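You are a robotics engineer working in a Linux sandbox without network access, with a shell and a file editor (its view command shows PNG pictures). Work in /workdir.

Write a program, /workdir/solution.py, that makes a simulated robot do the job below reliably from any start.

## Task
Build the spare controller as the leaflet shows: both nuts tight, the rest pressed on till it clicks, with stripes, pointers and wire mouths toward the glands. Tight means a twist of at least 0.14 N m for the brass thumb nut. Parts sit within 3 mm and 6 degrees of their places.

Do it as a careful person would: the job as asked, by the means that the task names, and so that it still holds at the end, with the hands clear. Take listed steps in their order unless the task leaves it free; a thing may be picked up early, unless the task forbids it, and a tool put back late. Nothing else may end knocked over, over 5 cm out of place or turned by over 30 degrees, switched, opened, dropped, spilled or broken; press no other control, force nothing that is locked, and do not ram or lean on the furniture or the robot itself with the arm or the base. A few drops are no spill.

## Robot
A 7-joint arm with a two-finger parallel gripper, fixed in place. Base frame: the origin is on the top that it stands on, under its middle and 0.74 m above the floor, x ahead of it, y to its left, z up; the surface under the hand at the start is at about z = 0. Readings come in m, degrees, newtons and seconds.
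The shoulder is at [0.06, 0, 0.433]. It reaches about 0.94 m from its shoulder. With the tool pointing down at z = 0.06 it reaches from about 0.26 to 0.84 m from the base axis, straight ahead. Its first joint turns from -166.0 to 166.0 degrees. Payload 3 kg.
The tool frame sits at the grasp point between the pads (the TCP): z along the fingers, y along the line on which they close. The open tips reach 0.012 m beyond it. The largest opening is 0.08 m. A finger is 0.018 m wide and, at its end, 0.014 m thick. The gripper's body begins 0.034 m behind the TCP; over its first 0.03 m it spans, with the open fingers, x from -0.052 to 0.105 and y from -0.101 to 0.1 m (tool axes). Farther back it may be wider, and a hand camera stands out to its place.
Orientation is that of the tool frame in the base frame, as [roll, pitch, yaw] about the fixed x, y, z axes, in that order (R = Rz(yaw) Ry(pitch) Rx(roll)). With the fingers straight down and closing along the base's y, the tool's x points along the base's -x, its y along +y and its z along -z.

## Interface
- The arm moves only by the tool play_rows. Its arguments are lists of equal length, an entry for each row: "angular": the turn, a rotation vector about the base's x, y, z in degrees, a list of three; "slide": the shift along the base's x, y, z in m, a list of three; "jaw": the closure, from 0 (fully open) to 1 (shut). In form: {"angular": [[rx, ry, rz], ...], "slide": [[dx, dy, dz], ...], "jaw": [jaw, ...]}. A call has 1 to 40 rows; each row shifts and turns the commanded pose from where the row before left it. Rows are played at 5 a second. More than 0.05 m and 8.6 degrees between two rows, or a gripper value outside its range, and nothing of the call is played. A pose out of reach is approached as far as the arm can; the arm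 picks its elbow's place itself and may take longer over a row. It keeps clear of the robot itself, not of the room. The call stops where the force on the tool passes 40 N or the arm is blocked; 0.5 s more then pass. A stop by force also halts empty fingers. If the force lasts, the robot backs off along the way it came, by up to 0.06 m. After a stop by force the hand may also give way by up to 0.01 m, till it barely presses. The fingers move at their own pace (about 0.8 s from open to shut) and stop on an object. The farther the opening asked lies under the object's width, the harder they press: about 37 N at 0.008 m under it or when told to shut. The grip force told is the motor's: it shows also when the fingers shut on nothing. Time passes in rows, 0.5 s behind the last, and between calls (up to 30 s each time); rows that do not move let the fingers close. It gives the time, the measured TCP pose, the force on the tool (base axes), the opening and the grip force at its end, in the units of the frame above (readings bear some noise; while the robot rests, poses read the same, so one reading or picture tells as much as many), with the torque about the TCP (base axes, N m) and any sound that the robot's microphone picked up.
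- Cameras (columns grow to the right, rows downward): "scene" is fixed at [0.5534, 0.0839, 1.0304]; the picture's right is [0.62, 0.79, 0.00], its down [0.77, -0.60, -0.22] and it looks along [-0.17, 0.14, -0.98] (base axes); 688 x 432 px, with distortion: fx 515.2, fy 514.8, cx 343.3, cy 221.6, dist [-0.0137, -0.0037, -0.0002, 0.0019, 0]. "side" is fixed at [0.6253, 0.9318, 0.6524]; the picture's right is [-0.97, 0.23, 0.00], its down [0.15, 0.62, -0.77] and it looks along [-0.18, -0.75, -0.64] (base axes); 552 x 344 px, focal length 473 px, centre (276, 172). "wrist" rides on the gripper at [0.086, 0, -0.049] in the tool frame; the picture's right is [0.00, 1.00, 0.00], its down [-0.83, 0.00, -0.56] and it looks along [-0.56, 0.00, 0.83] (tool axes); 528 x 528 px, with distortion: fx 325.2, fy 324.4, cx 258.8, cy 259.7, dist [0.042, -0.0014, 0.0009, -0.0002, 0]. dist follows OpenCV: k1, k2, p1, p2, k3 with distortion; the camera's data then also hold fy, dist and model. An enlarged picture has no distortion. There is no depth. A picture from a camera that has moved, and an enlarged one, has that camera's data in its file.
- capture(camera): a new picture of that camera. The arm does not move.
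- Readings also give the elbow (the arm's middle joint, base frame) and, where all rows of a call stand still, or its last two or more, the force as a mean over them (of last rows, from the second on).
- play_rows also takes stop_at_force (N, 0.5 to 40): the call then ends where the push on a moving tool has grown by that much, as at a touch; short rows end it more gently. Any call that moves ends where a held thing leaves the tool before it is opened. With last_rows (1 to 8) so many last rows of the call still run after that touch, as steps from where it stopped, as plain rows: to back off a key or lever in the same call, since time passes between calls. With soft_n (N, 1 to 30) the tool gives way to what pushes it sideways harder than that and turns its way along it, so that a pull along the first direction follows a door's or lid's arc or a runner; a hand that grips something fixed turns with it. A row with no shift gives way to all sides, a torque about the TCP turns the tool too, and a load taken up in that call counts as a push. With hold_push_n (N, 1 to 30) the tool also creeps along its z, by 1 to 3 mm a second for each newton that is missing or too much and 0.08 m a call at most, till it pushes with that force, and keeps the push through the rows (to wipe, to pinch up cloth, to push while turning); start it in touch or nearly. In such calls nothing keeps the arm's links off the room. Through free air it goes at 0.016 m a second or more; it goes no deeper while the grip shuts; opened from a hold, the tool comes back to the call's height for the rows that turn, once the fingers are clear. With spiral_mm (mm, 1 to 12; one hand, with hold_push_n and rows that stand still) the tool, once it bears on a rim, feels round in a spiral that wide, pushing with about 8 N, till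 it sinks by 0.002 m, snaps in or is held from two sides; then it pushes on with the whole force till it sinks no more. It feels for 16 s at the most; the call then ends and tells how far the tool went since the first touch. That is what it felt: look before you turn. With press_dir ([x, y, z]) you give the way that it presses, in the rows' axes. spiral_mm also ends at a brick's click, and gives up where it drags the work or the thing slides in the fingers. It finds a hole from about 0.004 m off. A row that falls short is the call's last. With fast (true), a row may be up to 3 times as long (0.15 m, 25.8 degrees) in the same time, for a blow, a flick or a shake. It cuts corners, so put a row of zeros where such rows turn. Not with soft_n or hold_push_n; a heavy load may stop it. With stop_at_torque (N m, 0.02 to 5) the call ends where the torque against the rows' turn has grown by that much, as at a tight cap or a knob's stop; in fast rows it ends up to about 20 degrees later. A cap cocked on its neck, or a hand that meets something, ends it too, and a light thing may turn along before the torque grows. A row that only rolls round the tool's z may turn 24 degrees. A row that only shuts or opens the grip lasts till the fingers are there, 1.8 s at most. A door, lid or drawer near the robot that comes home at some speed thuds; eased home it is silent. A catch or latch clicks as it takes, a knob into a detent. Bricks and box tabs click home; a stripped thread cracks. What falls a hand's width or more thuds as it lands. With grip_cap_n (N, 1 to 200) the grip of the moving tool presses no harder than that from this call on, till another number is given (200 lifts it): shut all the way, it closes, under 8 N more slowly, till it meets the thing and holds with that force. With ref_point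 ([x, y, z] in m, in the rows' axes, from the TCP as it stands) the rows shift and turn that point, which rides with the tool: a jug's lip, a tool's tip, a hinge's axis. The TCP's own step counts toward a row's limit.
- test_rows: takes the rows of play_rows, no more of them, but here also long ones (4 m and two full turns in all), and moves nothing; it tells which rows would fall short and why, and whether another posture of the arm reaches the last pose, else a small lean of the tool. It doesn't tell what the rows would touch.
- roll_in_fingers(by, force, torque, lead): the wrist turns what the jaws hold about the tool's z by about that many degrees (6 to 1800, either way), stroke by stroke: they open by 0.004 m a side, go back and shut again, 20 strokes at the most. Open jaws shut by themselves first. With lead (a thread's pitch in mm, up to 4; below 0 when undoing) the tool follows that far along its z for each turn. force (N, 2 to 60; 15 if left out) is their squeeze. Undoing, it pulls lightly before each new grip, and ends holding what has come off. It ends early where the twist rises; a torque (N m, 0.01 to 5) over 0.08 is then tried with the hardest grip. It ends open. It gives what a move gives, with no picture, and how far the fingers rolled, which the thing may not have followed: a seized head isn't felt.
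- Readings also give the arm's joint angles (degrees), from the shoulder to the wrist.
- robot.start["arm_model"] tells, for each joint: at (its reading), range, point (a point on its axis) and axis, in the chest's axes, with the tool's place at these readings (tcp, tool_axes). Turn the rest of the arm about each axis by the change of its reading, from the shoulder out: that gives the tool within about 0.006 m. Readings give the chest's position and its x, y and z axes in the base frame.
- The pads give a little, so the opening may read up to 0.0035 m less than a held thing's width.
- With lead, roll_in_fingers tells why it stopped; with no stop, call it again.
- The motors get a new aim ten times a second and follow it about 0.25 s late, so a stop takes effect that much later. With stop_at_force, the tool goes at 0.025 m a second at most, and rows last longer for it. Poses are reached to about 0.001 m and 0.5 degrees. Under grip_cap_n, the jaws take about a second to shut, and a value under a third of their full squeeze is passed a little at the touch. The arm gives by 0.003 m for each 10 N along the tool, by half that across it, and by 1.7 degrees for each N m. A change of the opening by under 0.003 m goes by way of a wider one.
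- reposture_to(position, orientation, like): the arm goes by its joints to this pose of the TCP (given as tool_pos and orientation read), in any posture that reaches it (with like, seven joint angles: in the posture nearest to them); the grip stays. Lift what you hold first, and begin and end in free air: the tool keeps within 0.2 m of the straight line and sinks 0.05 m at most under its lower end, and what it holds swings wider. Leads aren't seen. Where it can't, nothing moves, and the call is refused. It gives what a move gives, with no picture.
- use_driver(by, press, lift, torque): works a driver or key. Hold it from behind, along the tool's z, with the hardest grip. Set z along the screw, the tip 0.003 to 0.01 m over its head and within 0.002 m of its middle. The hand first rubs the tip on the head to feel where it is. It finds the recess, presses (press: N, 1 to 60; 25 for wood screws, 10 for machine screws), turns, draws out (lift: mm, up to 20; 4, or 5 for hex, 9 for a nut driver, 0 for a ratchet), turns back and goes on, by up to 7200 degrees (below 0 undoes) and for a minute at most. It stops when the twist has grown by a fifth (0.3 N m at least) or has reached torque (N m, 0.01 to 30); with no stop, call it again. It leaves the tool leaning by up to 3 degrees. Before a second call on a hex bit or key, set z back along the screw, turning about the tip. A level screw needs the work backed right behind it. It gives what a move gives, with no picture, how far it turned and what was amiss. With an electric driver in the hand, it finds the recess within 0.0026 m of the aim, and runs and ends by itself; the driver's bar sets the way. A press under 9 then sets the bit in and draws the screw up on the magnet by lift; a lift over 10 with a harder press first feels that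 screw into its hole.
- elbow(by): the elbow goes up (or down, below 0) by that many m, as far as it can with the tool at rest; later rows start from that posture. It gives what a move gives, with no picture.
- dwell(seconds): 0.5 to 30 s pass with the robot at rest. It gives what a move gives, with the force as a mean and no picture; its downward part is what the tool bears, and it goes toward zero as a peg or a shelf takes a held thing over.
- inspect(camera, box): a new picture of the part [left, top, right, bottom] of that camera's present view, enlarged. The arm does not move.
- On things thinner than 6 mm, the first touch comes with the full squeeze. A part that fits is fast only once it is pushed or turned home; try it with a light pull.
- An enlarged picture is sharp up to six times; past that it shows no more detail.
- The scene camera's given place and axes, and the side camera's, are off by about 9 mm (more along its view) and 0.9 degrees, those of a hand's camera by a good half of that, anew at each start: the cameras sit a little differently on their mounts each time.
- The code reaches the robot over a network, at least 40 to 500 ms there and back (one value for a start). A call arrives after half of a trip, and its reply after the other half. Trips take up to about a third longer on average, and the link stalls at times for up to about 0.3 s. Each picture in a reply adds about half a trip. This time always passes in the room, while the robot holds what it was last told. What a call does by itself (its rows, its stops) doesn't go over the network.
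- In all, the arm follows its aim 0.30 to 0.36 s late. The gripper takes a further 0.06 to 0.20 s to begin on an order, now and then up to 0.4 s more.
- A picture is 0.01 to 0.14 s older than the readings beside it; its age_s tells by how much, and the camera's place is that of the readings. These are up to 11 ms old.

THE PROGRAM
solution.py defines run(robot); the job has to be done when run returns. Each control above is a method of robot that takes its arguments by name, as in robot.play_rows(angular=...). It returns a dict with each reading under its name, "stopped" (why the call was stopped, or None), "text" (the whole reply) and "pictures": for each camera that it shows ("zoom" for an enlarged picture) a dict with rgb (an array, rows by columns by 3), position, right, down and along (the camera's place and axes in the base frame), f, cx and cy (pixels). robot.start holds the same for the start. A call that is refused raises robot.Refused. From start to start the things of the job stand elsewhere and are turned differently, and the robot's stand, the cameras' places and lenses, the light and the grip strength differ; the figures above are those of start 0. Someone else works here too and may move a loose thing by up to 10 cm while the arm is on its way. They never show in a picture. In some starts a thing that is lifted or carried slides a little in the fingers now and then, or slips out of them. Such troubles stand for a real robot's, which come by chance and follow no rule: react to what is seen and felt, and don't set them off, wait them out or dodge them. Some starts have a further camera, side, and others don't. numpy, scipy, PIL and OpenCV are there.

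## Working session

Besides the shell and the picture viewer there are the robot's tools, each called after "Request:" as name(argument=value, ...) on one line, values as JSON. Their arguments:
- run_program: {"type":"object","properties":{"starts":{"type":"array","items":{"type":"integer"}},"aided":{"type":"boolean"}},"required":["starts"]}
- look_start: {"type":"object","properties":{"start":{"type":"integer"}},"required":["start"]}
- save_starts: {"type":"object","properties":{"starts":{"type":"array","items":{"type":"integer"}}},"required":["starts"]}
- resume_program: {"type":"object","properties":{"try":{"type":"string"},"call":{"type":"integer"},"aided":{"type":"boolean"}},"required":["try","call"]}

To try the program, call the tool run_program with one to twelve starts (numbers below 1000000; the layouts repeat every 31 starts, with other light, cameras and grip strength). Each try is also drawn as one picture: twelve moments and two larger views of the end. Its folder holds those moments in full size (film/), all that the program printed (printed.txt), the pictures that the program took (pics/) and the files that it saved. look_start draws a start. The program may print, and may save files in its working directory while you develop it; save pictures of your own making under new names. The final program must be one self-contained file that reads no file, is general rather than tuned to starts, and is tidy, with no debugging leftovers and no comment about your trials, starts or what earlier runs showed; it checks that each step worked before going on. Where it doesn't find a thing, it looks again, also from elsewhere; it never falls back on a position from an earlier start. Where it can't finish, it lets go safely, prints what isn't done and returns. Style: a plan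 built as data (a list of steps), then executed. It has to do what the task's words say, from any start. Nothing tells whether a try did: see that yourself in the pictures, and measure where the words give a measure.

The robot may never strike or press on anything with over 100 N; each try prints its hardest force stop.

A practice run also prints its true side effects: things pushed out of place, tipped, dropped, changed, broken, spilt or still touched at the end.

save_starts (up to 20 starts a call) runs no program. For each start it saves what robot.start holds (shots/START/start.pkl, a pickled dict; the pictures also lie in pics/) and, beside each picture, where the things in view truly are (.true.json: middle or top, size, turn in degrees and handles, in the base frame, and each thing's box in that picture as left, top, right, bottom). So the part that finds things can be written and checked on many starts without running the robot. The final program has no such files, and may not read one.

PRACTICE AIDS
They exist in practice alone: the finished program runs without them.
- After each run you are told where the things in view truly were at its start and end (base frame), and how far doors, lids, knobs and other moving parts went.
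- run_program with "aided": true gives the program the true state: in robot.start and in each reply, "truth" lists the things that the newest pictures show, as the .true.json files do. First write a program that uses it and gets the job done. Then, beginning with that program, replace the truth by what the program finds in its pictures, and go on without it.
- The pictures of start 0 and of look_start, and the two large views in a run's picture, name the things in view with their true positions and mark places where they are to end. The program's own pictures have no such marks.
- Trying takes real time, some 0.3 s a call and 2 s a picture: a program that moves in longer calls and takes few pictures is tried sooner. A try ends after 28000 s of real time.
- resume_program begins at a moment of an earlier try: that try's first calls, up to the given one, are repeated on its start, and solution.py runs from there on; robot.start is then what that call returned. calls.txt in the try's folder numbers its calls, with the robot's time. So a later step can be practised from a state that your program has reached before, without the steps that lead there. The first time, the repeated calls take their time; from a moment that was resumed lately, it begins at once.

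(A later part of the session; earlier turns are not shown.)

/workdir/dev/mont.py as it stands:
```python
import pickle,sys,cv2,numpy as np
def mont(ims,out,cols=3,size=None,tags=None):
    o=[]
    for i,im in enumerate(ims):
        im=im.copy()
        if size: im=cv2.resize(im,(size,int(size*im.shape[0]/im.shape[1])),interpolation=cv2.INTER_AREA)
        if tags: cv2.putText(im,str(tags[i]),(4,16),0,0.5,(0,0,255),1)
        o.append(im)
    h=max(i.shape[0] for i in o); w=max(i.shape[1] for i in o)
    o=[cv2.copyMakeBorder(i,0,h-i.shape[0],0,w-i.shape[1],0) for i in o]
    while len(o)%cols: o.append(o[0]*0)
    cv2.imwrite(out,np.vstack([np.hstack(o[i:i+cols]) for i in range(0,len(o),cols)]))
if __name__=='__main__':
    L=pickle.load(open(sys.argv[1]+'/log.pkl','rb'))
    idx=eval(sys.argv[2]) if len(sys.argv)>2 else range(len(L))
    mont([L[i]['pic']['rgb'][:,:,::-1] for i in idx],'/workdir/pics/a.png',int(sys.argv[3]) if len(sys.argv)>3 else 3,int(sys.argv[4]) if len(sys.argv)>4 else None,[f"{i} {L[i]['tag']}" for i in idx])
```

View /workdir/start0/pics/000_scene.png

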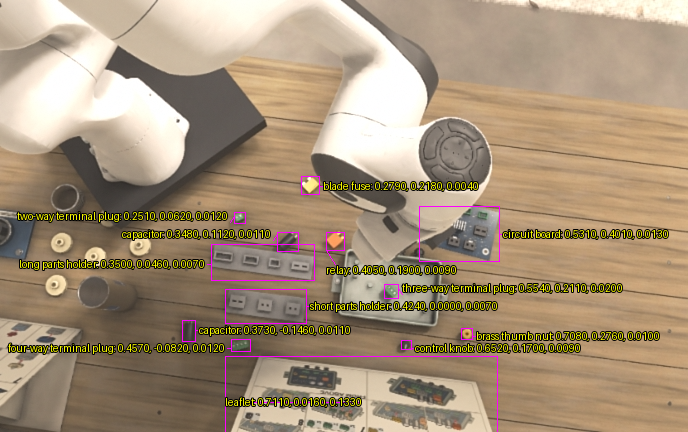

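```bash
cd /workdir; cat runs/024_*/full.txt | grep -o 'heard[^|]*' | sort | uniq -c | sort -rn | head -20; echo; cat runs/024_*/full.txt | tr '|' '\n' | grep -v -e '^>>' | sed -e 's/^.* w[0-9.]* //' -e 's/-\?[0-9][0-9.]*/N/g' | sort | uniq -c | sort -rn | head -50 | cut -c1-330
```

```text
     20 heard: snap 
     19 heard: snap
      1 heard: popheard: snap
      1 heard: pop

   1970 mean force: [N, N, N]
    891 
    319 out of reach, approached as far as the arm can: row N
    101 stopped in row N: the force on the tool changed by as much as was asked; the commanded pose now lies on the row's line, as far along as the tool got
     50 mean force: [N, N, N] 
     25  fingers rolled: N 
     23  the tool went since the first touch: [N, N, N] 
     23  stopped in row N: it sank and bears again, or is held from two sides; the commanded pose is now the measured one
     20  strokes: N
     12  heard: snap 
      8 heard: snap 
      8  stopped in row N: the force on the tool changed by as much as was asked; the commanded pose now lies on the row's line, as far along as the tool got
      5 stopped in row N: the held thing left the tool; the commanded pose is now the measured one
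      5  strokes: N 
      4  stopped: the twist at the wrist rose to the torque asked for
      3 out of reach, approached as far as the arm can: row N (row N: the arm would meet the robot's body; short by N m and N degrees)
      2 out of reach, approached as far as the arm can: row N (row N: joint N, N at its end (N is at the shoulder); short by N m and N degrees)
      2  the tool went since the first touch: [N, N, N]
      1 stopped in row N: the force on the tool passed its limit at N N (the readings are from after the stop); the commanded pose is now the measured one
      1 heard: pop
      1  stopped: the grip shut on nothing
```

```bash
cd /workdir; cat dev/tools.py; tail -n 12 runs/025_start0/printed.txt | cut -c1-260; ls runs/024_start0; cat runs/024_start0/printed.txt | tail -40 | cut -c1-200
```

```text
import sys,glob,pickle,os
sys.path.insert(0,'/workdir/dev')
from mont import mont
def use(g,*pats):
    for f in sorted(glob.glob('/workdir/src/*.py')):
        if not pats or os.path.basename(f)[:2] in pats: exec(compile(open(f).read(),f,'exec'),g)
use(globals(),'01','02','03')
np.set_printoptions(precision=2,suppress=True,linewidth=200)
def load(r): return pickle.load(open(glob.glob(f'/workdir/runs/{r}*/log.pkl')[0],'rb'))
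def draw(view,items,zoom=1,crop=None):
    im=cv2.resize(view.rgb[:,:,::-1],None,fx=zoom,fy=zoom,interpolation=cv2.INTER_CUBIC).copy()
    for shape,pose in items:
        p,s,a,_=shape.edges_seen(apply(inverse(pose),view.eye))
        for u in (view.project(apply(pose,p))+.5)*zoom-.5:
            if abs(u).max()<5000: cv2.circle(im,tuple(int(round(x*8)) for x in u),4,(255,0,255),-1,cv2.LINE_AA,3)
    if crop:
        shape,pose=items[0]; c=(view.project(apply(pose,shape.middle))*zoom).astype(int); r=int(shape.radius*crop*view.scale(pose[:3,3])*zoom)
        im=cv2.getRectSubPix(im,(2*r,2*r),(float(c[0]),float(c[1])))
    return im
def measure(make,par,free,groups,reaches=(3,2,1.5,1,.7,.5),spacing=1.0,mount=None):
    """groups: list of [pose, views, spread]; fits the named dims"""
    par=dict(par); free=list(free); p0=np.array([par[k] for k in free],float); n=len(free); guess=[g[0] for g in groups]
    for reach in reaches:
        sh=Shape(make(par),spacing); D=[]; E0=ENDS(sh.solids); P=sh.edges.points; dv=E0[:,1]-E0[:,0]
        t=np.clip(np.einsum('nej,ej->ne',P[:,None]-E0[:,0],dv)/(dv**2).sum(1),0,1); eo=np.linalg.norm(E0[:,0]+t[...,None]*dv-P[:,None],axis=2).argmin(1); pw=t[np.arange(len(P)),eo]
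        for k in free:
            d=(ENDS(make({**par,k:par[k]+.01}))-E0)[eo]/.01
            D.append(d[:,0]+(d[:,1]-d[:,0])*pw[:,None])
        D=np.array(D).reshape(n,-1,3); S=[[EdgeSearch(v,sh,g[0],reach) for v in g[1]] for g in groups]; dp=np.zeros(n); cur=np.array([par[k] for k in free],float)
        from scipy.spatial import cKDTree
        tree=cKDTree(P)
        for ss in S:
            for s in ss: s.seen=tree.query(s.points)[1] if len(s.points) else np.zeros(0,int)
        nv=sum(len(s) for s in S); off=np.zeros((nv,3))
        for width in reach*np.array([.8,.6,.45,.35,.3]):
            m=n+6*len(groups)+3*nv; N=np.zeros((m,m)); b=np.zeros(m); N[:n,:n]=np.eye(n)/4; b[:n]=(p0-cur-dp)/4; W=[]; vi=0
            for gi,g in enumerate(groups):
                sl=slice(n+6*gi,n+6*gi+6); pr=np.diag(np.array(g[2],float)**-2); N[sl,sl]+=pr; b[sl]+=pr@twist_between(g[0],guess[gi])
                for s in S[gi]:
                    w=apply(g[0],s.points+np.einsum('k,knj->nj',dp,D[:,s.seen]))+off[vi]; mi,we=s.match(w,width)
                    J=np.zeros((len(w),m)); J[:,:n]=np.einsum('knj,nj->nk',D[:,s.seen]@g[0][:3,:3].T,s.across); J[:,sl]=s.slopes(w,g[0][:3,3])
                    o=n+6*len(groups)+3*vi; J[:,o:o+3]=s.across; k=len(w)*.02/width**2+1; N[o:o+3,o:o+3]+=np.eye(3)*k; b[o:o+3]-=off[vi]*k; vi+=1
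                    N+=J.T*we@J/width**2; b+=J.T@(we*mi)/width**2; W.append(we)
            x=np.linalg.solve(N,b); dp+=x[:n]; off+=x[n+6*len(groups):].reshape(-1,3)
            for gi,g in enumerate(groups): g[0]=nudged(g[0],x[n+6*gi:n+6*gi+6])
        for k,d in zip(free,dp): par[k]+=d
    sd=np.sqrt(np.diag(np.linalg.inv(N)))[:n]
    print(' '.join(f"{k}={par[k]:.2f}"+('?' if s>.1 else '') for k,s in zip(free,sd)),'support',np.concatenate(W).mean().round(2))
    for g in groups: print('   pose',g[0][:3,3],Rotation.from_matrix(g[0][:3,:3]).as_euler('xyz',degrees=True))
    return par
def calib(shape,pose,views,mount,reaches=(4,3,2,1.5,1,.7,.5),spread=(20,20,1e-3,1e-3,1e-3,10)):
    guess=pose
    for reach in reaches:
        for v in views: v.pose=v.tool@mount
        S=[EdgeSearch(v,shape,pose,reach) for v in views]
        for width in reach*np.array([.8,.6,.45,.35,.3]):
            N=np.diag(np.r_[spread,[10]*3,[2]*3].astype(float)**-2); b=N@np.r_[twist_between(pose,guess),twist_between(mount,NOM)]; W=[]
            for s in S:
                v=s.view; now=v.tool@mount; w=apply(v.pose@inverse(now)@pose,s.points); mi,we=s.match(w,width)
                J=np.c_[s.slopes(w,pose[:3,3]),-s.slopes(w,v.eye)@np.kron(np.eye(2),v.tool[:3,:3])]
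                N+=J.T*we@J/width**2; b+=J.T@(we*mi)/width**2; W.append(we)
            x=np.linalg.solve(N,b); pose=nudged(pose,x[:6]); mount=nudged(mount,x[6:])
    for v in views: v.pose=v.tool@mount
    print('mount',twist_between(NOM,mount),'pose',pose[:3,3],heading(pose[:3,0]),np.array([w.mean() for w in W]))
    return pose,mount

NOM=shift(86,0,-49)@turn(Y*-34.2)@turn(Z*90)
def TP(l):
    T=shift(l['p']*1000); T[:3,:3]=l['R']; return T
def VW(l,M): return View(l['pic'],TP(l),M)
def G(p): return type('g',(),p)
def ENDS(solids): return np.concatenate([s.corners[s.edges[:,:2]] for s in solids])
  rep 1.9s dj [ 30.9   4.2 -32.2  -0.9 -15.8   3.6  12.1] dev 6 sink 0 -> jerr [ 0.4 -0.1 -0.5  0.  -0.1  0.   0.2] err [0.3 0.1] None []
rows 47 11.4s plain [-56.8 -11.5  -0.5 139.5  23.2  58.2  65.8] drift [ 37.6  -3.4 -36.4   0.7  -9.8  -2.6   7.5] None False
  rep 2.0s dj [-37.6   3.4  36.4  -0.7   9.8   2.6  -7.5] dev 6 sink 0 -> jerr [ 2.  -0.2 -1.9  0.2 -0.6 -0.5  0.5] err [0.5 0.4] None []
rows 6 2.5s plain [-48.1 -29.6   0.  159.9  -0.   49.7  63.3] drift [-4.9  0.3  5.2 -0.4  3.3  0.5 -2.4] None False
rows 5 2.2s plain [-34.3 -32.6  -1.  161.2  20.5  61.   55.7] drift [-4.8  0.8  4.9 -0.6  2.9  1.2 -2.3] None False
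  rep 6.9s dj [  39.1   11.8   -3.9  -15.8  -23.4   -7.  -248.4] dev 14 sink 0 -> jerr [ 3.7 -0.1 -3.7  0.  -1.2  0.1  0.8] err [0.7 0.3] None []
{} -1 3.1s [-42.8 -26.4  40.9 144.   19.8  58.2  71.4] [480.5  -0.1 400.4] [0.02, -0.04, 0.05] ['chest axes: [[1.0, 0.0, 0.0], [0.0, 1.0, 0.0], [0.0, 0.0, 1.0]]']
{} 1 3.2s [   2.1  -19.9   -2.   144.8   -1.    55.1 -194.4] [480.5  -0.3 399.1] [-0.02, -0.01, 0.01] ['chest axes: [[1.0, 0.0, 0.0], [0.0, 1.0, 0.0], [0.0, 0.0, 1.0]]']
{'stop_at_torque': 0.08} -1 3.2s [-41.7 -26.1  39.9 144.2  19.5  57.9  71.7] [480.   -0.1 400. ] [0.0, 0.0, -0.02] ['chest axes: [[1.0, 0.0, 0.0], [0.0, 1.0, 0.0], [0.0, 0.0, 1.0]]']
{'stop_at_torque': 0.08} 1 3.1s [   2.   -20.    -2.   144.9   -0.8   55.  -194.6] [480.1  -0.  399.5] [-0.01, -0.01, 0.02] ['chest axes: [[1.0, 0.0, 0.0], [0.0, 1.0, 0.0], [0.0, 0.0, 1.0]]']
{'stop_at_torque': 0.08, 'hold_push_n': 3} -1 4.3s [-34.9 -21.9  34.2 146.1  15.   53.1  75.3] [480.4  -0.9 378.7] [0.02, -0.02, 0.0] ['chest axes: [[1.0, 0.0, 0.0], [0.0, 1.0, 0.0], [0.0, 0.0, 1.0]]']
{'stop_at_torque': 0.08, 'hold_push_n': 3} 1 3.1s [   6.2  -18.3   -6.1  146.5   -2.6   51.7 -193.1] [480.1  -0.2 378.9] [0.0, 0.05, -0.02] ['chest axes: [[1.0, 0.0, 0.0], [0.0, 1.0, 0.0], [0.0, 0.0, 1.0]]']
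calls.txt
film
film.png
full.txt
log.pkl
pics
printed.txt
solution.py
states.pkl
[395 1376] study black [625. 261.  22.] None
[401 1390] study black [451.  27.  13.] None
[596 1883] sits knob False [-0.2 -0.4  0.4 -0.5 -0.1  4.3] 0.51 0.27 err [-0.7 -0.8  0.3] yaw 1 tilt 1/0 heard: snap
both knobs: the knob doesn't sit in its place
[610 1913] study black [565. 312.  22.] None
[616 1925] study black [448. 198.  13.] None
[623 1943] study black [199. 447.  49.] None
[629 1954] study black [358. 609.  49.] None
[635 1969] study black [565. 312.  22.] None
[641 1984] study black [448. 198.  13.] None
[648 1998] study black [199. 447.  49.] None
[654 2012] study black [358. 609.  49.] None
[698 2101] study black [565. 312.  31.] None
[704 2114] study black [526. 141.  31.] None
[710 2130] study black [349.  87.   4.] None
[716 2144] study black [394.  87.   4.] None
[722 2162] study black [565. 312.  31.] None
[729 2180] study black [526. 141.  31.] None
[735 2195] study black [349.  87.   4.] None
[741 2211] study black [394.  87.   4.] None
both knobs: something is under the hand
[757 2259] GIVEN UP both knobs
[788 2333] study black [568. 312.  22.] None
[794 2351] study black [184. 426.  49.] None
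[800 2365] study black [451. 198.  22.] None
[807 2381] study black [361. 612.  49.] None
[813 2393] study black [568. 312.  22.] None
[819 2407] study black [184. 426.  49.] None
[825 2421] study black [451. 198.  22.] None
[831 2433] study black [361. 612.  49.] None
[874 2512] study black [568. 312.  22.] None
[880 2526] study black [526. 141.  31.] None
[887 2544] study black [349.  84.   4.] None
[893 2560] study black [625. 261.  22.] None
[899 2574] study black [568. 312.  22.] None
[905 2587] study black [526. 141.  31.] None
[911 2605] study black [349.  84.   4.] None
[917 2621] study black [625. 261.  22.] None
The controller is built.
[918 2625] end 304 pictures 3567 s real 334 s cpu 600 MB
```

```bash
cd /workdir; grep -n 'STEP' runs/024_start0/full.txt | head -20; dev/st 024_start0 "both nuts" | head -60 | cut -c1-200; dev/st 024_start0 "relay" | head -50 | cut -c1-200
```

```text
1:>> STEP find the things
82:>> STEP board onto the studs
138:>> STEP both nuts tight
211:>> STEP both capacitors
345:>> STEP relay
381:>> STEP fuse
421:>> STEP two-way plug
456:>> STEP three-way plug
484:>> STEP four-way plug
541:>> STEP both knobs
>> STEP both nuts tight
>> grasp thumb nut [708. 276. 10.] 1.4 lean 0 w 19 bite 7.3 spare 6.0 swivel False
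>> grasp thumb nut [445. 285. 10.] 1.4 lean -0 w 19 bite 7.3 spare 6.0 swivel False
175 464 pick 1 {g200} [710.7 276.6 83.7] F[0.0, 0.0, -0.4] w30.5
>> confirm thumb nut True [ 0.1 -0.1 0. -0. 0. 0.4] 0.44 1.94 err [-0.4 -0.2 -0.3] yaw 0 tilt 0/0
178 472 pick 17 {s4} [710. 277.8 23.8] F[-0.2, -0.1, -0.7] w30.5 
179 473 pick 1 {g200} [710.1 277.7 23.8] F[-0.1, 0.3, 0.0] w17.6
182 477 1 {g200} [710. 277.4 83.4] F[-0.4, 0.7, 0.0] w17.6
>> hold thumb nut moved [ 0.3 -0.3 -0.7 -0.1 0.2 0. ] 0.41 err [ 0. -0.5 0.3] yaw 0 tilt 1/0
185 483 enter/come_down 13 {s5} [626. 243.6 55.8] F[0.2, -0.1, 0.1] w17.6 
186 486 enter 18 {s4} [626.2 242.8 46.5] F[-0.1, -0.2, 0.1] w17.6 stopped in row 12: F
>> enter thumb nut True [-0.1 -0.9 5.7 -0.1 -0.1 -0.1]
191 494 screw 1 {g200} [624.7 241.9 103.4] F[0.4, 0.5, -0.4] w30.1
192 498 screw/come_down 16 {s5} [624. 241.2 43.9] F[0.9, 0.0, 0.3] w30.1 
193 551 screw ROLL [624.5 241.2 41.2] F[0.7, -0.9, -0.2] w29.6 | fingers rolled: 720.0 | strokes: 6
194 603 screw ROLL [624.7 241.1 39.1] F[-0.4, 0.6, 0.3] w29.6 | fingers rolled: 720.0 | strokes: 6
195 662 screw ROLL [624.4 239.5 38.5] F[0.0, -3.2, 0.4] w29.8 | fingers rolled: 720.0 | strokes: 7
196 693 screw ROLL [623.9 241.1 38.8] F[0.4, 0.0, -0.8] w28.9 | fingers rolled: 195.0 | strokes: 4 | stopped: the twist at the wrist rose to the torque asked for
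197 694 screw 1 {g200} [623.9 241.1 38.8] F[0.2, -0.6, -0.8] w33.9
198 696 screw 8 [624. 241.5 98.8] F[-0.2, -1.0, 1.1] w33.9 
>> sits thumb nut True [-0.5 -0.3 0.3 0.2 -0. 2.1] 0.48 1.57 err [-0.3 -0.3 0.6] yaw 0 tilt 0/0 
>> grasp thumb nut [445. 285. 10.] 1.4 lean -0 w 19 bite 7.3 spare 6.0 swivel False
205 713 pick 1 {g200} [444.5 286.7 83.3] F[-0.7, 0.0, -0.6] w31.0
>> confirm thumb nut True [-0.1 -0.4 -0. 0. -0. -0. ] 0.36 0.8 err [-0.4 -1.3 -0.4] yaw 0 tilt 0/0
208 720 pick 17 {s4} [444.3 288.2 23.4] F[0.2, 0.3, 0.2] w31.0 
209 721 pick 1 {g200} [444.3 288.1 23.3] F[-0.1, -0.3, -0.7] w17.8
212 725 1 {g200} [444.2 286.5 82.6] F[-0.4, -0.9, 0.2] w17.8
>> hold thumb nut moved [ 0.5 -0.3 -0.9 -0.2 -0. 0. ] 0.51 err [-0.3 -1.1 1.2] yaw 0 tilt 0/0
215 732 enter/come_down 13 {s5} [489.5 178.3 55.3] F[0.2, 0.4, -0.9] w17.8 
217 736 enter 18 {s4} [488.8 177. 46.3] F[-0.1, -0.8, 0.0] w17.8 stopped in row 11: F
>> enter thumb nut True [-0.4 -0.5 5.9 -0. 0.1 -0. ]
222 745 screw 1 {g200} [487.6 175.4 104.1] F[0.7, 0.5, -0.2] w29.6
223 749 screw/come_down 16 {s5} [487.8 175.8 43.7] F[0.3, -0.8, -1.0] w29.6 
225 794 screw ROLL [487.3 175.2 42.7] F[-0.4, -0.9, 0.0] w29.4 | fingers rolled: 720.0 | strokes: 5
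226 846 screw ROLL [487.3 174.3 40.8] F[-0.9, 0.2, 0.6] w29.4 | fingers rolled: 720.0 | strokes: 5
227 899 screw ROLL [487.4 174.3 39.3] F[0.3, 0.4, 0.1] w29.2 | fingers rolled: 720.0 | strokes: 5
228 957 screw ROLL [487.5 174.6 38.7] F[0.7, -0.9, -0.9] w29.8 | fingers rolled: 720.0 | strokes: 5
229 996 screw ROLL [487.6 174.5 38.5] F[0.2, 0.4, 0.3] w29.7 | fingers rolled: 220.0 | strokes: 4 | stopped: the twist at the wrist rose to the torque asked for
230 997 screw 1 {g200} [487.6 174.5 38.4] F[0.3, -0.2, 0.7] w33.9
231 999 screw 8 [487.7 175. 98.4] F[0.3, 0.8, 0.3] w33.9 
>> sits thumb nut True [-0.7 -0.5 0.5 -1.3 -0.4 -1. ] 0.44 1.69 err [-0.6 -1.2 1. ] yaw 0 tilt 1/0 
>> STEP both capacitors
>> STEP relay
>> grasp relay [405. 186. 9.] 3.0 lean 90 w 24 bite 8.8 spare 6.0 swivel True
403 1398 pick 1 {g200} [405.4 173.6 77.4] F[0.4, 0.0, 0.5] w36.0
>> confirm relay True [ 0.1 -0.3 -0. -0. 0. -0.1] 0.58 0.89 err [-0.3 -0.7 0.1] yaw 0 tilt 90/90
407 1406 pick 16 {s4} [406.1 173.9 18.9] F[-0.2, 0.1, -0.1] w36.0 
408 1408 pick 1 {g4} [406.1 173.8 18.8] F[-0.6, -0.3, -0.3] w24.0
412 1420 swivel/come_down 17 {s5} [433.8 159. 46.4] F[0.0, 0.3, -0.6] w24.0 
413 1425 swivel 21 {s10} [447.8 172.3 55.7] F[-0.3, -0.3, 1.4] w24.0 
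414 1427 swivel 6 [446.7 171.7 115.1] F[0.1, 0.2, -0.3] w24.0 
>> hold relay moved [ 3. -0.3 3.3 -0.1 -13. -0. ] 0.55 err [-0.1 -0.5 0.7] yaw 0 tilt 13/12
416 1429 1 {g200} [446.7 171.8 115.1] F[0.9, -0.2, 0.3] w23.0
>> hold relay moved [-0.2 -0. 0.1 0. -0.2 -0.1] 0.58 err [-0.3 0.3 0.8] yaw 1 tilt 0/2
419 1438 enter/come_down 14 {s5} [586.9 252. 66.5] F[-2.0, 1.0, 3.5] w23.0 
422 1442 enter 13 {s4} [586.6 252.2 65.4] F[-1.1, 0.9, 0.9] w23.0 stopped in row 5: F
423 1460 enter 3 {SPIRAL 10 4} [587.1 249.9 59.7] F[-1.6, -4.9, 11.6] w23.0 | went: [0.001, -0.0033, -0.0039]
>> enter relay True [ 0.3 -0.6 4.1 0.3 0.1 0.1]
424 1463 21 {s24} [587.7 250.5 56.1] F[0.5, 1.2, 1.4] w23.0 heard: snap | stopped in row 15: F
>> sits relay True [ 0.4 -0.1 0.4 0.3 0.3 0.5] 0.63 1.1 err [-0.5 -0.5 0.1] yaw 1 tilt 0/1 heard: snap
>> STEP fuse
```

```bash
cd /workdir; grep -h -B1 -A1 'left the tool' runs/024_*/full.txt | cut -c1-200; echo; for r in 0 32 33 34; do grep -c 'out of reach' runs/024_start$r/full.txt; done; grep -h -m6 -B1 'out of reach' runs/024_start32/full.txt | cut -c1-260;  grep -h -m4 -B1 'out of reach' runs/024_start34/full.txt | cut -c1-260; grep -h 'hold circuit' runs/024_*/full.txt; ls runs/024_start0/pics | head -8; ls runs/024_start0/pics | wc -l; head -20 runs/024_start0/calls.txt | cut -c1-150
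```

```text
243 1029 pick 3  [ 380.8 -153.7   30.5] F[-0.2, -1.0, -0.7] w21.3 
244 1032 pick 4  [ 381.5 -154.2   78.8] F[-0.7, -0.4, 0.7] w0.0 stopped in row 4: the held thing left the tool; the commanded pose is now the measured one
245 1034 recover/go 6  [ 380.4 -155.   157.7] F[-0.7, 0.5, 0.0] w0.0 
--
263 1112 pick 1 {'grip_cap_n': 200} [338.1 321.1  48.2] F[1.4, -1.0, 0.5] w17.5 mean force: [1.25, -0.8, -0.06]
264 1113 pick 3  [337.3 322.2  55.5] F[0.2, 0.0, 0.1] w0.0 stopped in row 3: the held thing left the tool; the commanded pose is now the measured one
>> GIVEN UP both nuts tight
--
355 1342 pick 4  [473.7 -33.8  74.7] F[-0.2, 0.7, -0.3] w21.4 
356 1348 swivel/go 36  [413.4 154.4  87.1] F[0.4, 0.5, 0.0] w0.1 stopped in row 21: the held thing left the tool; the commanded pose is now the measured one
357 1350 recover/go 5  [415.  155.2 160.7] F[0.2, 0.2, -0.1] w0.1 
--
666 2118 pick 4  [594.8  71.5  71.1] F[1.3, 0.1, 0.3] w23.9 
667 2121 swivel/go 21  [510.4 174.   73.7] F[0.2, 1.3, 0.6] w1.8 stopped in row 8: the held thing left the tool; the commanded pose is now the measured one
668 2124 recover/go 6  [513.  172.7 158.4] F[-0.8, -0.3, -0.6] w0.0 
--
>> hold 4-way plug moved [-0.7  0.7 -0.6  0.  -0.5 -0. ] 0.45 err [0.9 1.2 0.6] yaw -0 tilt 1/1
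1401 3909 enter/come_down 14 {'stop_at_force': 5} [443.1 249.3  73.3] F[0.0, 0.8, -1.5] w0.1 stopped in row 12: the held thing left the tool; the commanded pose is now the measured one
1402 3912 recover/go 6  [443.5 248.8 156.2] F[0.6, 0.5, -0.1] w0.1 

56
79
117
72
11 26 survey/go 9  [ 353.8 -242.5  394. ] F[-0.7, -0.2, 0.7] w80.2 mean force: [-0.22, -0.37, 0.18]
12 28 survey/go elbow {'by': 0.3} [ 354.  -242.4  394.2] F[0.6, 0.4, 1.1] w80.2 out of reach, approached as far as the arm can: row 1
14 31 survey/go 9  [ 217.3 -368.8  395.1] F[-0.2, 0.6, -0.5] w80.2 mean force: [-0.06, -0.22, 0.18]
15 32 survey/go elbow {'by': 0.3} [ 217.3 -368.7  395. ] F[0.2, 0.1, -0.4] w80.2 out of reach, approached as far as the arm can: row 1
17 36 survey/go 9  [  42.9 -427.1  392.7] F[0.1, 1.0, 0.4] w80.2 mean force: [0.01, -0.03, 0.35]
18 37 survey/go elbow {'by': 0.3} [  43.  -427.1  392.7] F[0.9, 0.2, 0.4] w80.2 out of reach, approached as far as the arm can: row 1
--
42 99 go 15  [692.4 224.7 161.2] F[-0.5, 0.0, 0.4] w80.2 mean force: [0.07, 0.12, 0.02]
43 101 go elbow {'by': 0.3} [692.1 225.  161.2] F[-0.9, 0.0, -0.1] w80.2 out of reach, approached as far as the arm can: row 1
--
45 129 study/go 19  [259.4 248.7 167.7] F[-0.5, 0.0, 0.1] w80.2 mean force: [0.06, -0.34, 0.03]
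46 130 study/go elbow {'by': 0.3} [259.4 248.7 167.7] F[0.2, 0.4, -0.6] w80.2 out of reach, approached as far as the arm can: row 1
48 137 study/go 26  [168.7 259.8 155.5] F[0.6, -0.2, 0.4] w80.2 mean force: [-0.15, -0.14, -0.3]
49 138 study/go elbow {'by': 0.3} [168.8 259.9 155.6] F[-0.3, -0.8, 0.2] w80.2 out of reach, approached as far as the arm can: row 1
1 6 survey/go 24  [ 83.  420.9 393.5] F[0.6, -0.1, 0.6] w80.0 mean force: [-0.45, 0.25, 0.17]
2 7 survey/go elbow {'by': 0.3} [ 83.  420.9 393.4] F[0.0, -0.1, 0.1] w80.0 out of reach, approached as far as the arm can: row 1
--
14 29 survey/go 9  [ 218.5 -369.3  393.3] F[-0.6, 0.3, -0.1] w80.0 mean force: [-0.11, -0.18, 0.18]
15 31 survey/go elbow {'by': 0.3} [ 218.5 -369.2  393.2] F[0.4, -0.4, 1.1] w80.0 out of reach, approached as far as the arm can: row 1
17 34 survey/go 9  [  41.9 -425.9  394.4] F[-0.3, 0.1, 0.6] w80.0 mean force: [-0.01, 0.23, -0.02]
18 35 survey/go elbow {'by': 0.3} [  41.9 -425.9  394.3] F[-0.8, -0.6, 0.0] w80.0 out of reach, approached as far as the arm can: row 1
--
20 50 go 35  [205.8 265.5 364.2] F[0.4, 0.5, 0.1] w80.0 mean force: [-0.74, 0.25, -0.26]
21 52 go elbow {'by': 0.3} [205.7 265.4 364.2] F[-0.6, 0.4, -0.1] w80.0 out of reach, approached as far as the arm can: row 1
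>> hold circuit board moved [ 0.1 -0.4 -0.5 -0.2  0.3  0.2] 0.41 err [ 0.1 -1.1  0.3] yaw -0 tilt 0/0
>> hold circuit board moved [ 0.1  0.  -1.   0.1  0.2  0. ] 0.34 err [-0.7 -0.3  1.4] yaw -0 tilt 0/0
>> hold circuit board moved [-0.2  0.5 -0.7 -0.   0.1  0. ] 0.39 err [0.  0.4 0.2] yaw 0 tilt 0/0
000_scene.json
000_scene.png
000_side.json
000_side.png
000_wrist.json
000_wrist.png
002_wrist.json
002_wrist.png
614
1 4.7 s play_rows
2 4.8 s capture
3 7.6 s play_rows
4 7.7 s capture
5 10.6 s play_rows
6 10.6 s capture
7 13.5 s play_rows
8 13.5 s capture
9 21.1 s play_rows
10 21.1 s capture
11 24.0 s play_rows
12 24.1 s capture
13 26.9 s play_rows
14 28.2 s elbow
15 28.3 s capture
16 31.2 s play_rows
17 32.5 s elbow
18 32.5 s capture
19 45.8 s play_rows
20 45.9 s capture
```

```bash
cd /workdir; grep -h -B1 -A3 'short by' runs/024_*/full.txt | cut -c1-250; grep -l 'short by' runs/0*/printed.txt runs/0*/full.txt | head
```

```text
336 1291 recover/study/go elbow {'by': 0.3} [136.2 288.3 167.3] F[-0.4, -0.7, -0.1] w0.0 out of reach, approached as far as the arm can: row 1
338 1299 recover/study/go 36  [184.7 163.5 155.4] F[0.1, -0.5, 0.2] w0.0 out of reach, approached as far as the arm can: row 32 (row 32: the arm would meet the robot's body; short by 0.008 m and 2.0 degrees)
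>> study brass [198. 199.   4.] None
340 1303 recover/study/go 8  [335.5 189.7 168.9] F[0.2, 0.1, -0.4] w0.0 mean force: [0.23, 0.16, -0.18]
342 1308 recover/study/go 19  [286.8 333.  168.9] F[-0.7, -0.6, 0.4] w0.0 mean force: [0.14, 0.14, -0.03]
--
652 2085 recover/study/go elbow {'by': 0.3} [136.2 286.6 167.8] F[-0.1, -0.2, 0.5] w0.1 out of reach, approached as far as the arm can: row 1
654 2093 recover/study/go 36  [186.7 163.3 153.7] F[0.0, -0.5, 0.5] w0.1 out of reach, approached as far as the arm can: row 32 (row 32: the arm would meet the robot's body; short by 0.008 m and 2.0 degrees)
>> study brass [198. 199.   4.] None
>> STEP relay
>> grasp relay [596.  77.   9.] 2.2 lean 90 w 24 bite 8.8 spare 6.0 swivel True
--
363 913 recover/go 19  [-63.8 500.3 316.1] F[0.2, 1.0, -0.2] w28.9 mean force: [-0.06, 0.08, 0.45]
365 917 recover/go 14  [-124.   385.7  291.2] F[-0.1, -0.9, 0.2] w28.9 out of reach, approached as far as the arm can: row 8 (row 8: the arm would meet the robot's body; short by 0.015 m and 5.0 degrees)
366 918 recover/go elbow {'by': 0.3} [-123.6  385.9  291.2] F[0.1, -0.3, 0.5] w28.9 out of reach, approached as far as the arm can: row 1
>> STEP both capacitors
>> grasp capacitor [415. 384.  19.] inf False
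--
368 927 pick/go 23  [ 76.3 473.6 198.4] F[-0.3, -1.1, -0.8] w28.9 
369 931 pick/go 22  [257.4 380.  107.3] F[0.2, 0.4, 0.1] w28.9 out of reach, approached as far as the arm can: row 16 (row 16: joint 3, 7 at its end (1 is at the shoulder); short by 0.02 m and 6.0 degrees)
370 932 pick/go elbow {'by': 0.3} [257.4 379.9 107.2] F[-0.4, -0.3, 1.0] w28.9 out of reach, approached as far as the arm can: row 1
371 933 pick 1 {'grip_cap_n': 200} [257.4 379.9 107.2] F[0.0, -0.5, -0.2] w34.1 mean force: [-0.08, 0.04, -0.18]
>> confirm capacitor True [ 0.4 -0.4  0.   0.  -0.  -0.1] 0.45 1.31 err [ 0.4 -0.2 -1.1] yaw 0 tilt 90/90
373 935 pick/come_down 9 {'stop_at_force': 5} [258.1 381.6  98.3] F[-0.7, 0.1, 0.0] w34.1 out of reach, approached as far as the arm can: row 4 (row 4: joint 3, 7 at its end (1 is at the shoulder); short by 0.005 m and 1.0 degrees)
374 937 recover/go 5  [257.7 380.8 161.5] F[-0.1, -0.1, -0.3] w34.1 
375 943 recover/go 25  [332.7 483.5 368.6] F[0.5, -0.3, -0.8] w34.1 mean force: [0.18, 0.02, 0.03]
376 944 recover/go elbow {'by': 0.3} [332.9 483.3 368.2] F[-1.1, 0.0, 0.9] w34.1 out of reach, approached as far as the arm can: row 1
runs/024_start33/full.txt
runs/024_start34/full.txt
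```

```bash
cd /workdir/dev; time python3 g2.py
```

```text
real	0m5.137s
user	0m2.422s
sys	0m1.335s
```

View /tmp/p.png

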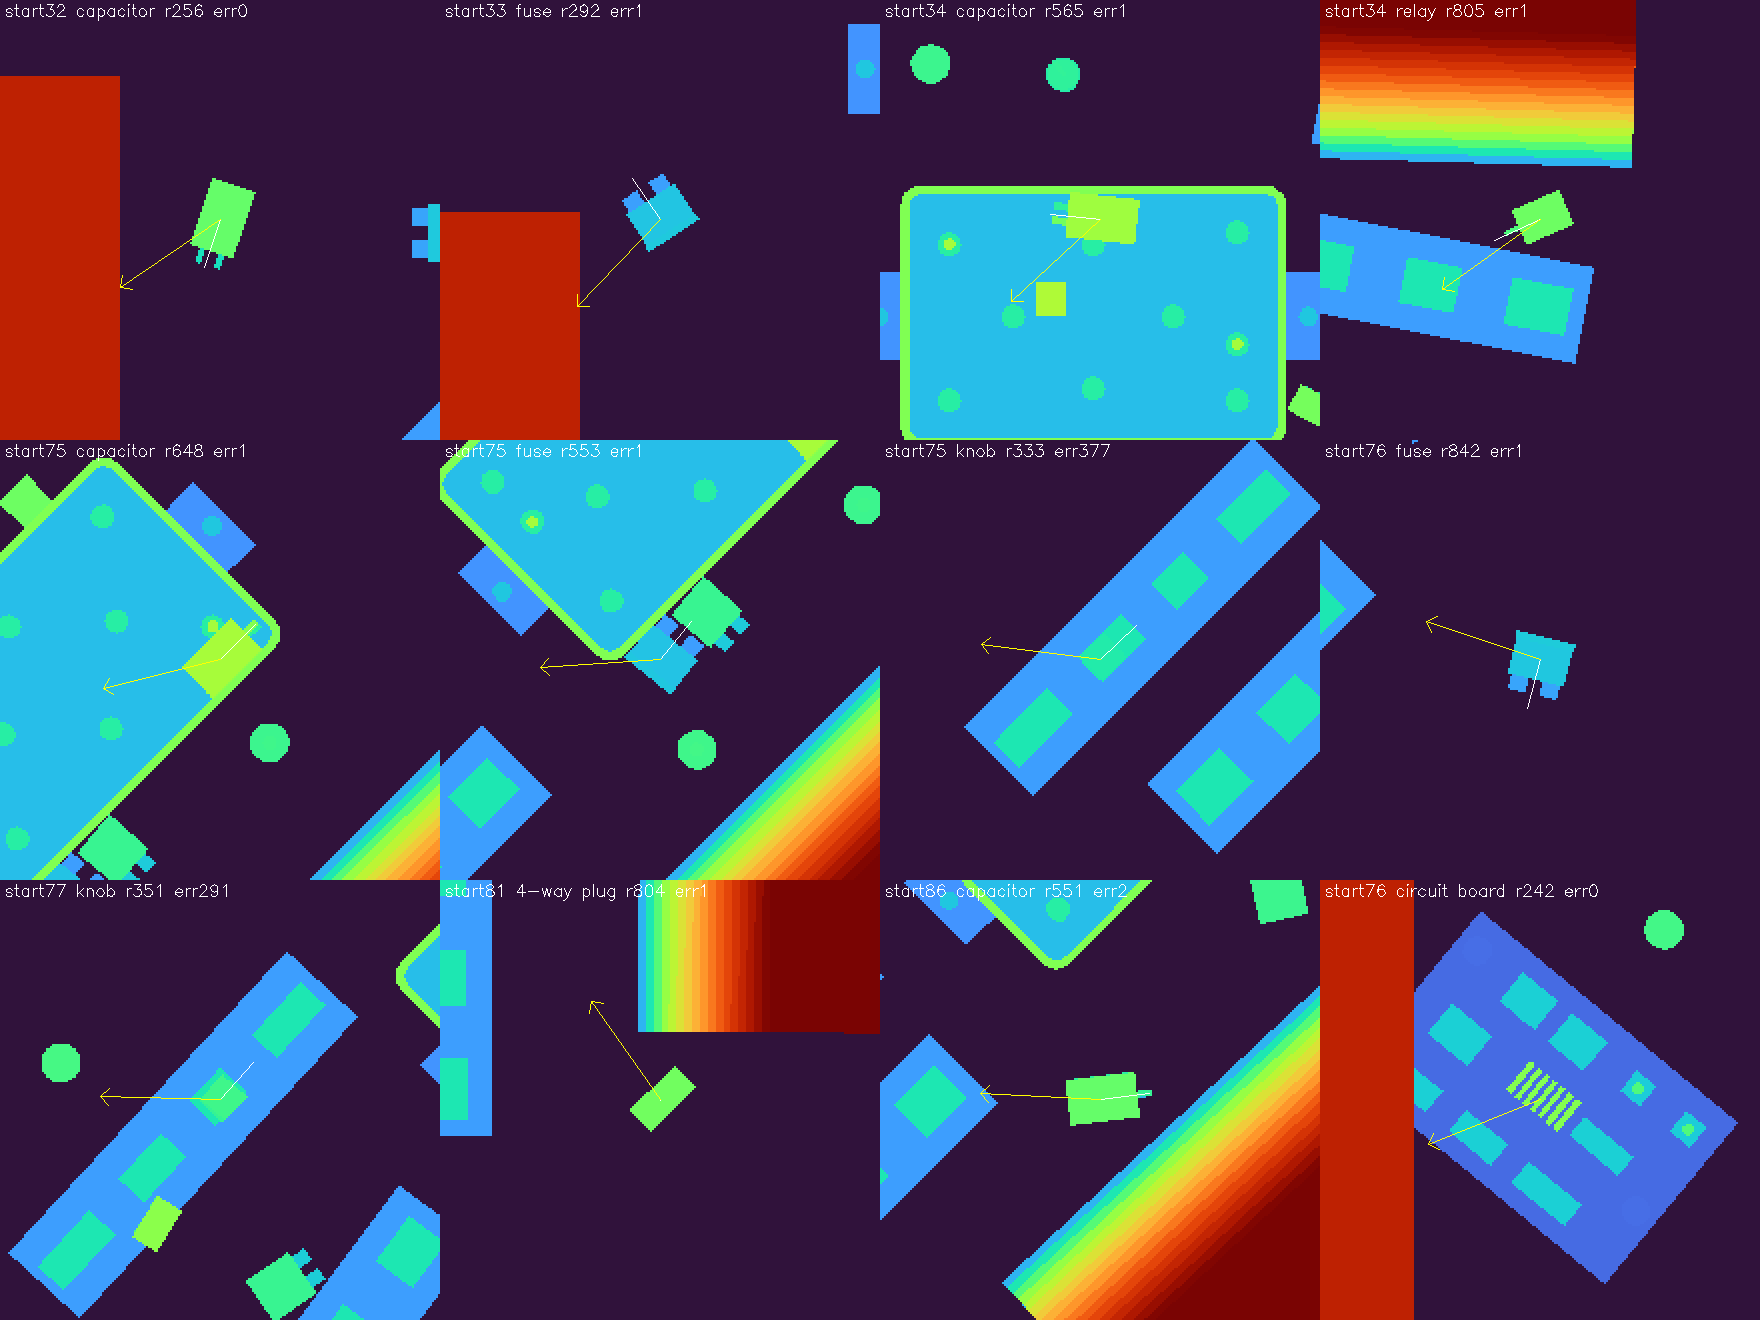

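```bash
cd /workdir; grep -B6 -A3 'passed its limit' runs/024_*/full.txt | cut -c1-230; grep -h -e 'enter ' -e '>> sits' runs/024_*/full.txt | grep '^>>' | cut -c1-150 | sort | awk '{print}' | head -70
```

```text
runs/024_start34/full.txt-371 933 pick 1 {'grip_cap_n': 200} [257.4 379.9 107.2] F[0.0, -0.5, -0.2] w34.1 mean force: [-0.08, 0.04, -0.18]
runs/024_start34/full.txt->> confirm capacitor True [ 0.4 -0.4  0.   0.  -0.  -0.1] 0.45 1.31 err [ 0.4 -0.2 -1.1] yaw 0 tilt 90/90
runs/024_start34/full.txt-373 935 pick/come_down 9 {'stop_at_force': 5} [258.1 381.6  98.3] F[-0.7, 0.1, 0.0] w34.1 out of reach, approached as far as the arm can: row 4 (row 4: joint 3, 7 at its end (1 is at the shoulder); short 
runs/024_start34/full.txt-374 937 recover/go 5  [257.7 380.8 161.5] F[-0.1, -0.1, -0.3] w34.1 
runs/024_start34/full.txt-375 943 recover/go 25  [332.7 483.5 368.6] F[0.5, -0.3, -0.8] w34.1 mean force: [0.18, 0.02, 0.03]
runs/024_start34/full.txt-376 944 recover/go elbow {'by': 0.3} [332.9 483.3 368.2] F[-1.1, 0.0, 0.9] w34.1 out of reach, approached as far as the arm can: row 1
runs/024_start34/full.txt:378 947 recover/go 23  [299.9 597.8 426.3] F[0.3, -0.9, 0.1] w34.1 stopped in row 9: the force on the tool passed its limit at 40 N (the readings are from after the stop); the commanded pose is now the me
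runs/024_start34/full.txt->> GIVEN UP both capacitors
runs/024_start34/full.txt-379 950 recover/go 10  [299.7 596.9 565.3] F[-0.8, 0.2, -0.1] w34.1 
runs/024_start34/full.txt-380 955 recover/go 20  [334.1 501.1 316.3] F[-0.6, 0.4, -0.9] w34.1 mean force: [0.57, 0.49, -0.02]
>> enter 2-way plug True [ 0.1  1.2  0.3 -0.6  0.4  0.3]
>> enter 2-way plug True [ 0.4  1.1  0.3  0.1  0.  -0. ]
>> enter 2-way plug True [-0.3  0.6  1.6 -0.4  1.1  0.2]
>> enter 2-way plug True [-2.1 -1.4  1.2 -0.1 -0.2 -0.1]
>> enter 3-way plug True [ 0.5  0.3  1.7 -0.5 -0.3 -0.4]
>> enter 3-way plug True [ 0.7 -0.1  0.1 -0.1  0.2  0.4]
>> enter 3-way plug True [ 1.  -0.3  1.5 -0.5  0.5 -0.4]
>> enter 4-way plug True [ 0.  -1.2  3.9 -0.1  0.1  0. ]
>> enter 4-way plug True [ 0.2  0.8  4.8 -0.9  0.2 -0.4]
>> enter 4-way plug True [ 1.3 -0.9  4.4  0.6  1.2  0.3]
>> enter capacitor False [-0.8  1.5  7.5  0.1  0.   1.3]
>> enter capacitor True [ 0.3 -0.1 -1.3 -0.1 -0.2 -0.3]
>> enter capacitor True [ 6.3 -8.6  1.9  0.1 -0.1 -1.9]
>> enter capacitor True [-8.1  9.5 -3.4 -0.1  0.8 -0.1]
>> enter circuit board True [ 0.9 -1.   0.5  0.1 -0.   0.1]
>> enter circuit board True [-0.3  0.5  0.7  0.2 -0.4 -0.1]
>> enter circuit board True [-0.4  0.5  1.  -0.1 -0.  -0. ]
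>> enter fuse True [-0.1  0.  -0.1 -0.1  0.1 -0.2]
>> enter fuse True [-0.7  0.9  0.7 -0.4 -0.1 -1.5]
>> enter fuse True [-1.1 -1.   4.4  1.1 -1.1  0.3]
>> enter fuse True [-2.6  1.7  0.3 -0.6 -0.1 -1. ]
>> enter knob True [ 1.3 -1.5  1.7 -0.1 -0.1  0.1]
>> enter knob True [-0.  -1.1  0.7 -0.3 -0.1 -0.3]
>> enter knob True [-0.6 -0.7  1.4 -0.2  0.1  0.2]
>> enter knob True [-0.6 -2.3  0.5  0.3  0.   0.1]
>> enter knob True [-1.9 -1.5  0.5 -0.4  0.2  0.3]
>> enter relay True [ 0.3 -0.6  4.1  0.3  0.1  0.1]
>> enter relay True [ 2.  -1.2  1.4 -0.1 -0.1 -0.1]
>> enter relay True [-1.3 -1.7  4.2 -0.3  0.9  0. ]
>> enter thumb nut True [ 1.2 -1.1  5.8  0.2  0.5 -0. ]
>> enter thumb nut True [-0.  -0.5  5.9 -0.2 -0.  -0. ]
>> enter thumb nut True [-0.1 -0.9  5.7 -0.1 -0.1 -0.1]
>> enter thumb nut True [-0.4 -0.5  5.9 -0.   0.1 -0. ]
>> enter thumb nut True [-1.3 -0.8  5.5 -0.2 -0.2 -0.1]
>> enter thumb nut True [-1.5 -0.7  6.3 -0.1  0.  -0.3]
>> sits 2-way plug False [-0.7 -1.   1.4 -6.7  0.3  0.2] 0.54 2.07 err [0.2 1.  1.1] yaw 0 tilt 7/7 heard: snap
>> sits 2-way plug True [ 0.3 -0.1  0.2 -0.2 -0.8 -0.5] 0.49 2.09 err [-1.2 -0.9 -0.1] yaw -0 tilt 1/1 heard: snap
>> sits 2-way plug True [ 0.7  0.2  0.4 -0.5 -0.7  0.5] 0.49 2.15 err [ 0.1 -0.7  0.2] yaw 0 tilt 1/1 heard: snap
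>> sits 2-way plug True [-0.4 -1.4  0.3 -0.6 -0.1  0.2] 0.49 2.05 err [0.5 1.1 0.1] yaw 0 tilt 1/0 heard: popheard: snap
>> sits 3-way plug False [ 0.  -0.2 -0.3 -1.9 -0.   0.2] 0.15 2.16 err [-1.1 15.4 -0.5] yaw 0 tilt 2/118 
>> sits 3-way plug True [ 0.2 -0.3  0.3 -0.1 -0.2  0.3] 0.51 2.17 err [-1.  -0.1  0. ] yaw 1 tilt 0/0 heard: snap
>> sits 3-way plug True [0.5 0.2 0.1 0.1 0.2 0.1] 0.46 2.13 err [ 0.  -0.6 -0. ] yaw 0 tilt 0/0 heard: snap
>> sits 4-way plug True [ 0.2 -0.2  0.3  0.1  0.1  0.5] 0.52 2.19 err [-1.  -0.2  0. ] yaw 1 tilt 0/0 heard: snap
>> sits 4-way plug True [ 0.5  0.   0.6 -0.1  0.  -0.1] 0.49 2.21 err [-0.2 -0.8  0.5] yaw -0 tilt 0/0 heard: snap
>> sits 4-way plug True [-0.3 -0.8  0.4 -2.3 -0.2 -0. ] 0.48 2.09 err [0.6 0.7 0.4] yaw -0 tilt 2/2 heard: snap
>> sits capacitor False [ 1.1  0.3  0.4 -1.4 -2.2 -9.6] 0.09 0.83 err [-8.5 14.9  0.9] yaw -32 tilt 3/3 
>> sits capacitor False [-0.3  0.3  1.4 -0.7 -1.4  1.3] 0.13 1.72 err [-10.5  -1.1   3.8] yaw -48 tilt 2/90 
>> sits capacitor False [-0.4  0.3 -0.3  0.3 -0.1 -3.9] 0.1 1.56 err [  7.1 -12.    2. ] yaw -4 tilt 0/39 
>> sits circuit board True [ 0.4  0.6  0.1  0.1 -0.1  0. ] 0.41 2.17 err [0.9 0.4 0.1] yaw -0 tilt 0/0 
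>> sits circuit board True [ 0.5 -0.1 -0.1 -0.1  0.   0.3] 0.44 2.18 err [-1.1 -0.7 -0.1] yaw 0 tilt 0/0 
>> sits circuit board True [-0.3  0.7  0.1 -0.1 -0.  -0.1] 0.39 2.15 err [-0.6  0.3  0.1] yaw -0 tilt 0/0 
>> sits fuse False [-2.2  0.7 -1.  -0.7 -0.5 -1. ] 0.46 1.99 err [ 0.7  0.4 -1.2] yaw -0 tilt 1/1 heard: snap
>> sits fuse True [ 0.3 -0.2  0.5 -1.5 -0.7  0.4] 0.5 1.15 err [-0.3 -0.6  0.4] yaw 0 tilt 2/1 heard: snap
>> sits fuse True [-0.2  0.1 -0.5  0.1  0.1  0. ] 0.59 2.01 err [-0.3  0.7 -0.7] yaw -0 tilt 0/0 
>> sits fuse True [0.1 0.  0.1 0.6 0.6 0.1] 0.6 1.92 err [-0.7 -0.7 -0.1] yaw 0 tilt 1/1 heard: snap
>> sits knob False [ 0.2 -0.2  0.5 -0.7 -0.1  2.9] 0.47 -0.44 err [-0.5  0.1  0.5] yaw 2 tilt 1/0 heard: snap
>> sits knob False [-0.2 -0.4  0.4 -0.5 -0.1  4.3] 0.51 0.27 err [-0.7 -0.8  0.3] yaw 1 tilt 1/0 heard: snap
>> sits knob True [ 0.7 -0.   0.7  0.2 -0.4  1.2] 0.49 0.58 err [ 0.3 -0.4  0.7] yaw 0 tilt 0/0 heard: snap
>> sits knob True [-0.6 -1.5  0.4  0.3  0.1  1.2] 0.45 0.94 err [0.4 0.7 0.7] yaw 0 tilt 0/0 heard: snap
>> sits knob True [-0.8 -1.2 -0.   0.6  0.1  2.1] 0.49 0.77 err [0.2 1.1 0.2] yaw 1 tilt 1/0 heard: snap
>> sits relay True [ 0.4 -0.1  0.4  0.3  0.3  0.5] 0.63 1.1 err [-0.5 -0.5  0.1] yaw 1 tilt 0/1 heard: snap
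>> sits relay True [-0.6 -1.6  0.6 -0.1  0.4  0.2] 0.59 1.9 err [0.4 0.8 0.4] yaw 0 tilt 0/1 heard: snap
>> sits relay True [0.4 0.4 1.2 0.1 0.3 0.4] 0.51 1.41 err [-0.7 -0.2  1.1] yaw 0 tilt 0/0 heard: snap
>> sits thumb nut True [ 0.5 -1.   0.5 -0.1 -0.3 -0.4] 0.37 1.85 err [ 0.3 -0.4  1.1] yaw 0 tilt 0/0 
>> sits thumb nut True [-0.5 -0.2  0.5  0.3 -0.2  2.5] 0.42 1.8 err [0.4 1.1 1.3] yaw 0 tilt 1/0 
>> sits thumb nut True [-0.5 -0.3  0.3  0.2 -0.   2.1] 0.48 1.57 err [-0.3 -0.3  0.6] yaw 0 tilt 0/0 
>> sits thumb nut True [-0.7 -0.5  0.5 -1.3 -0.4 -1. ] 0.44 1.69 err [-0.6 -1.2  1. ] yaw 0 tilt 1/0 
```

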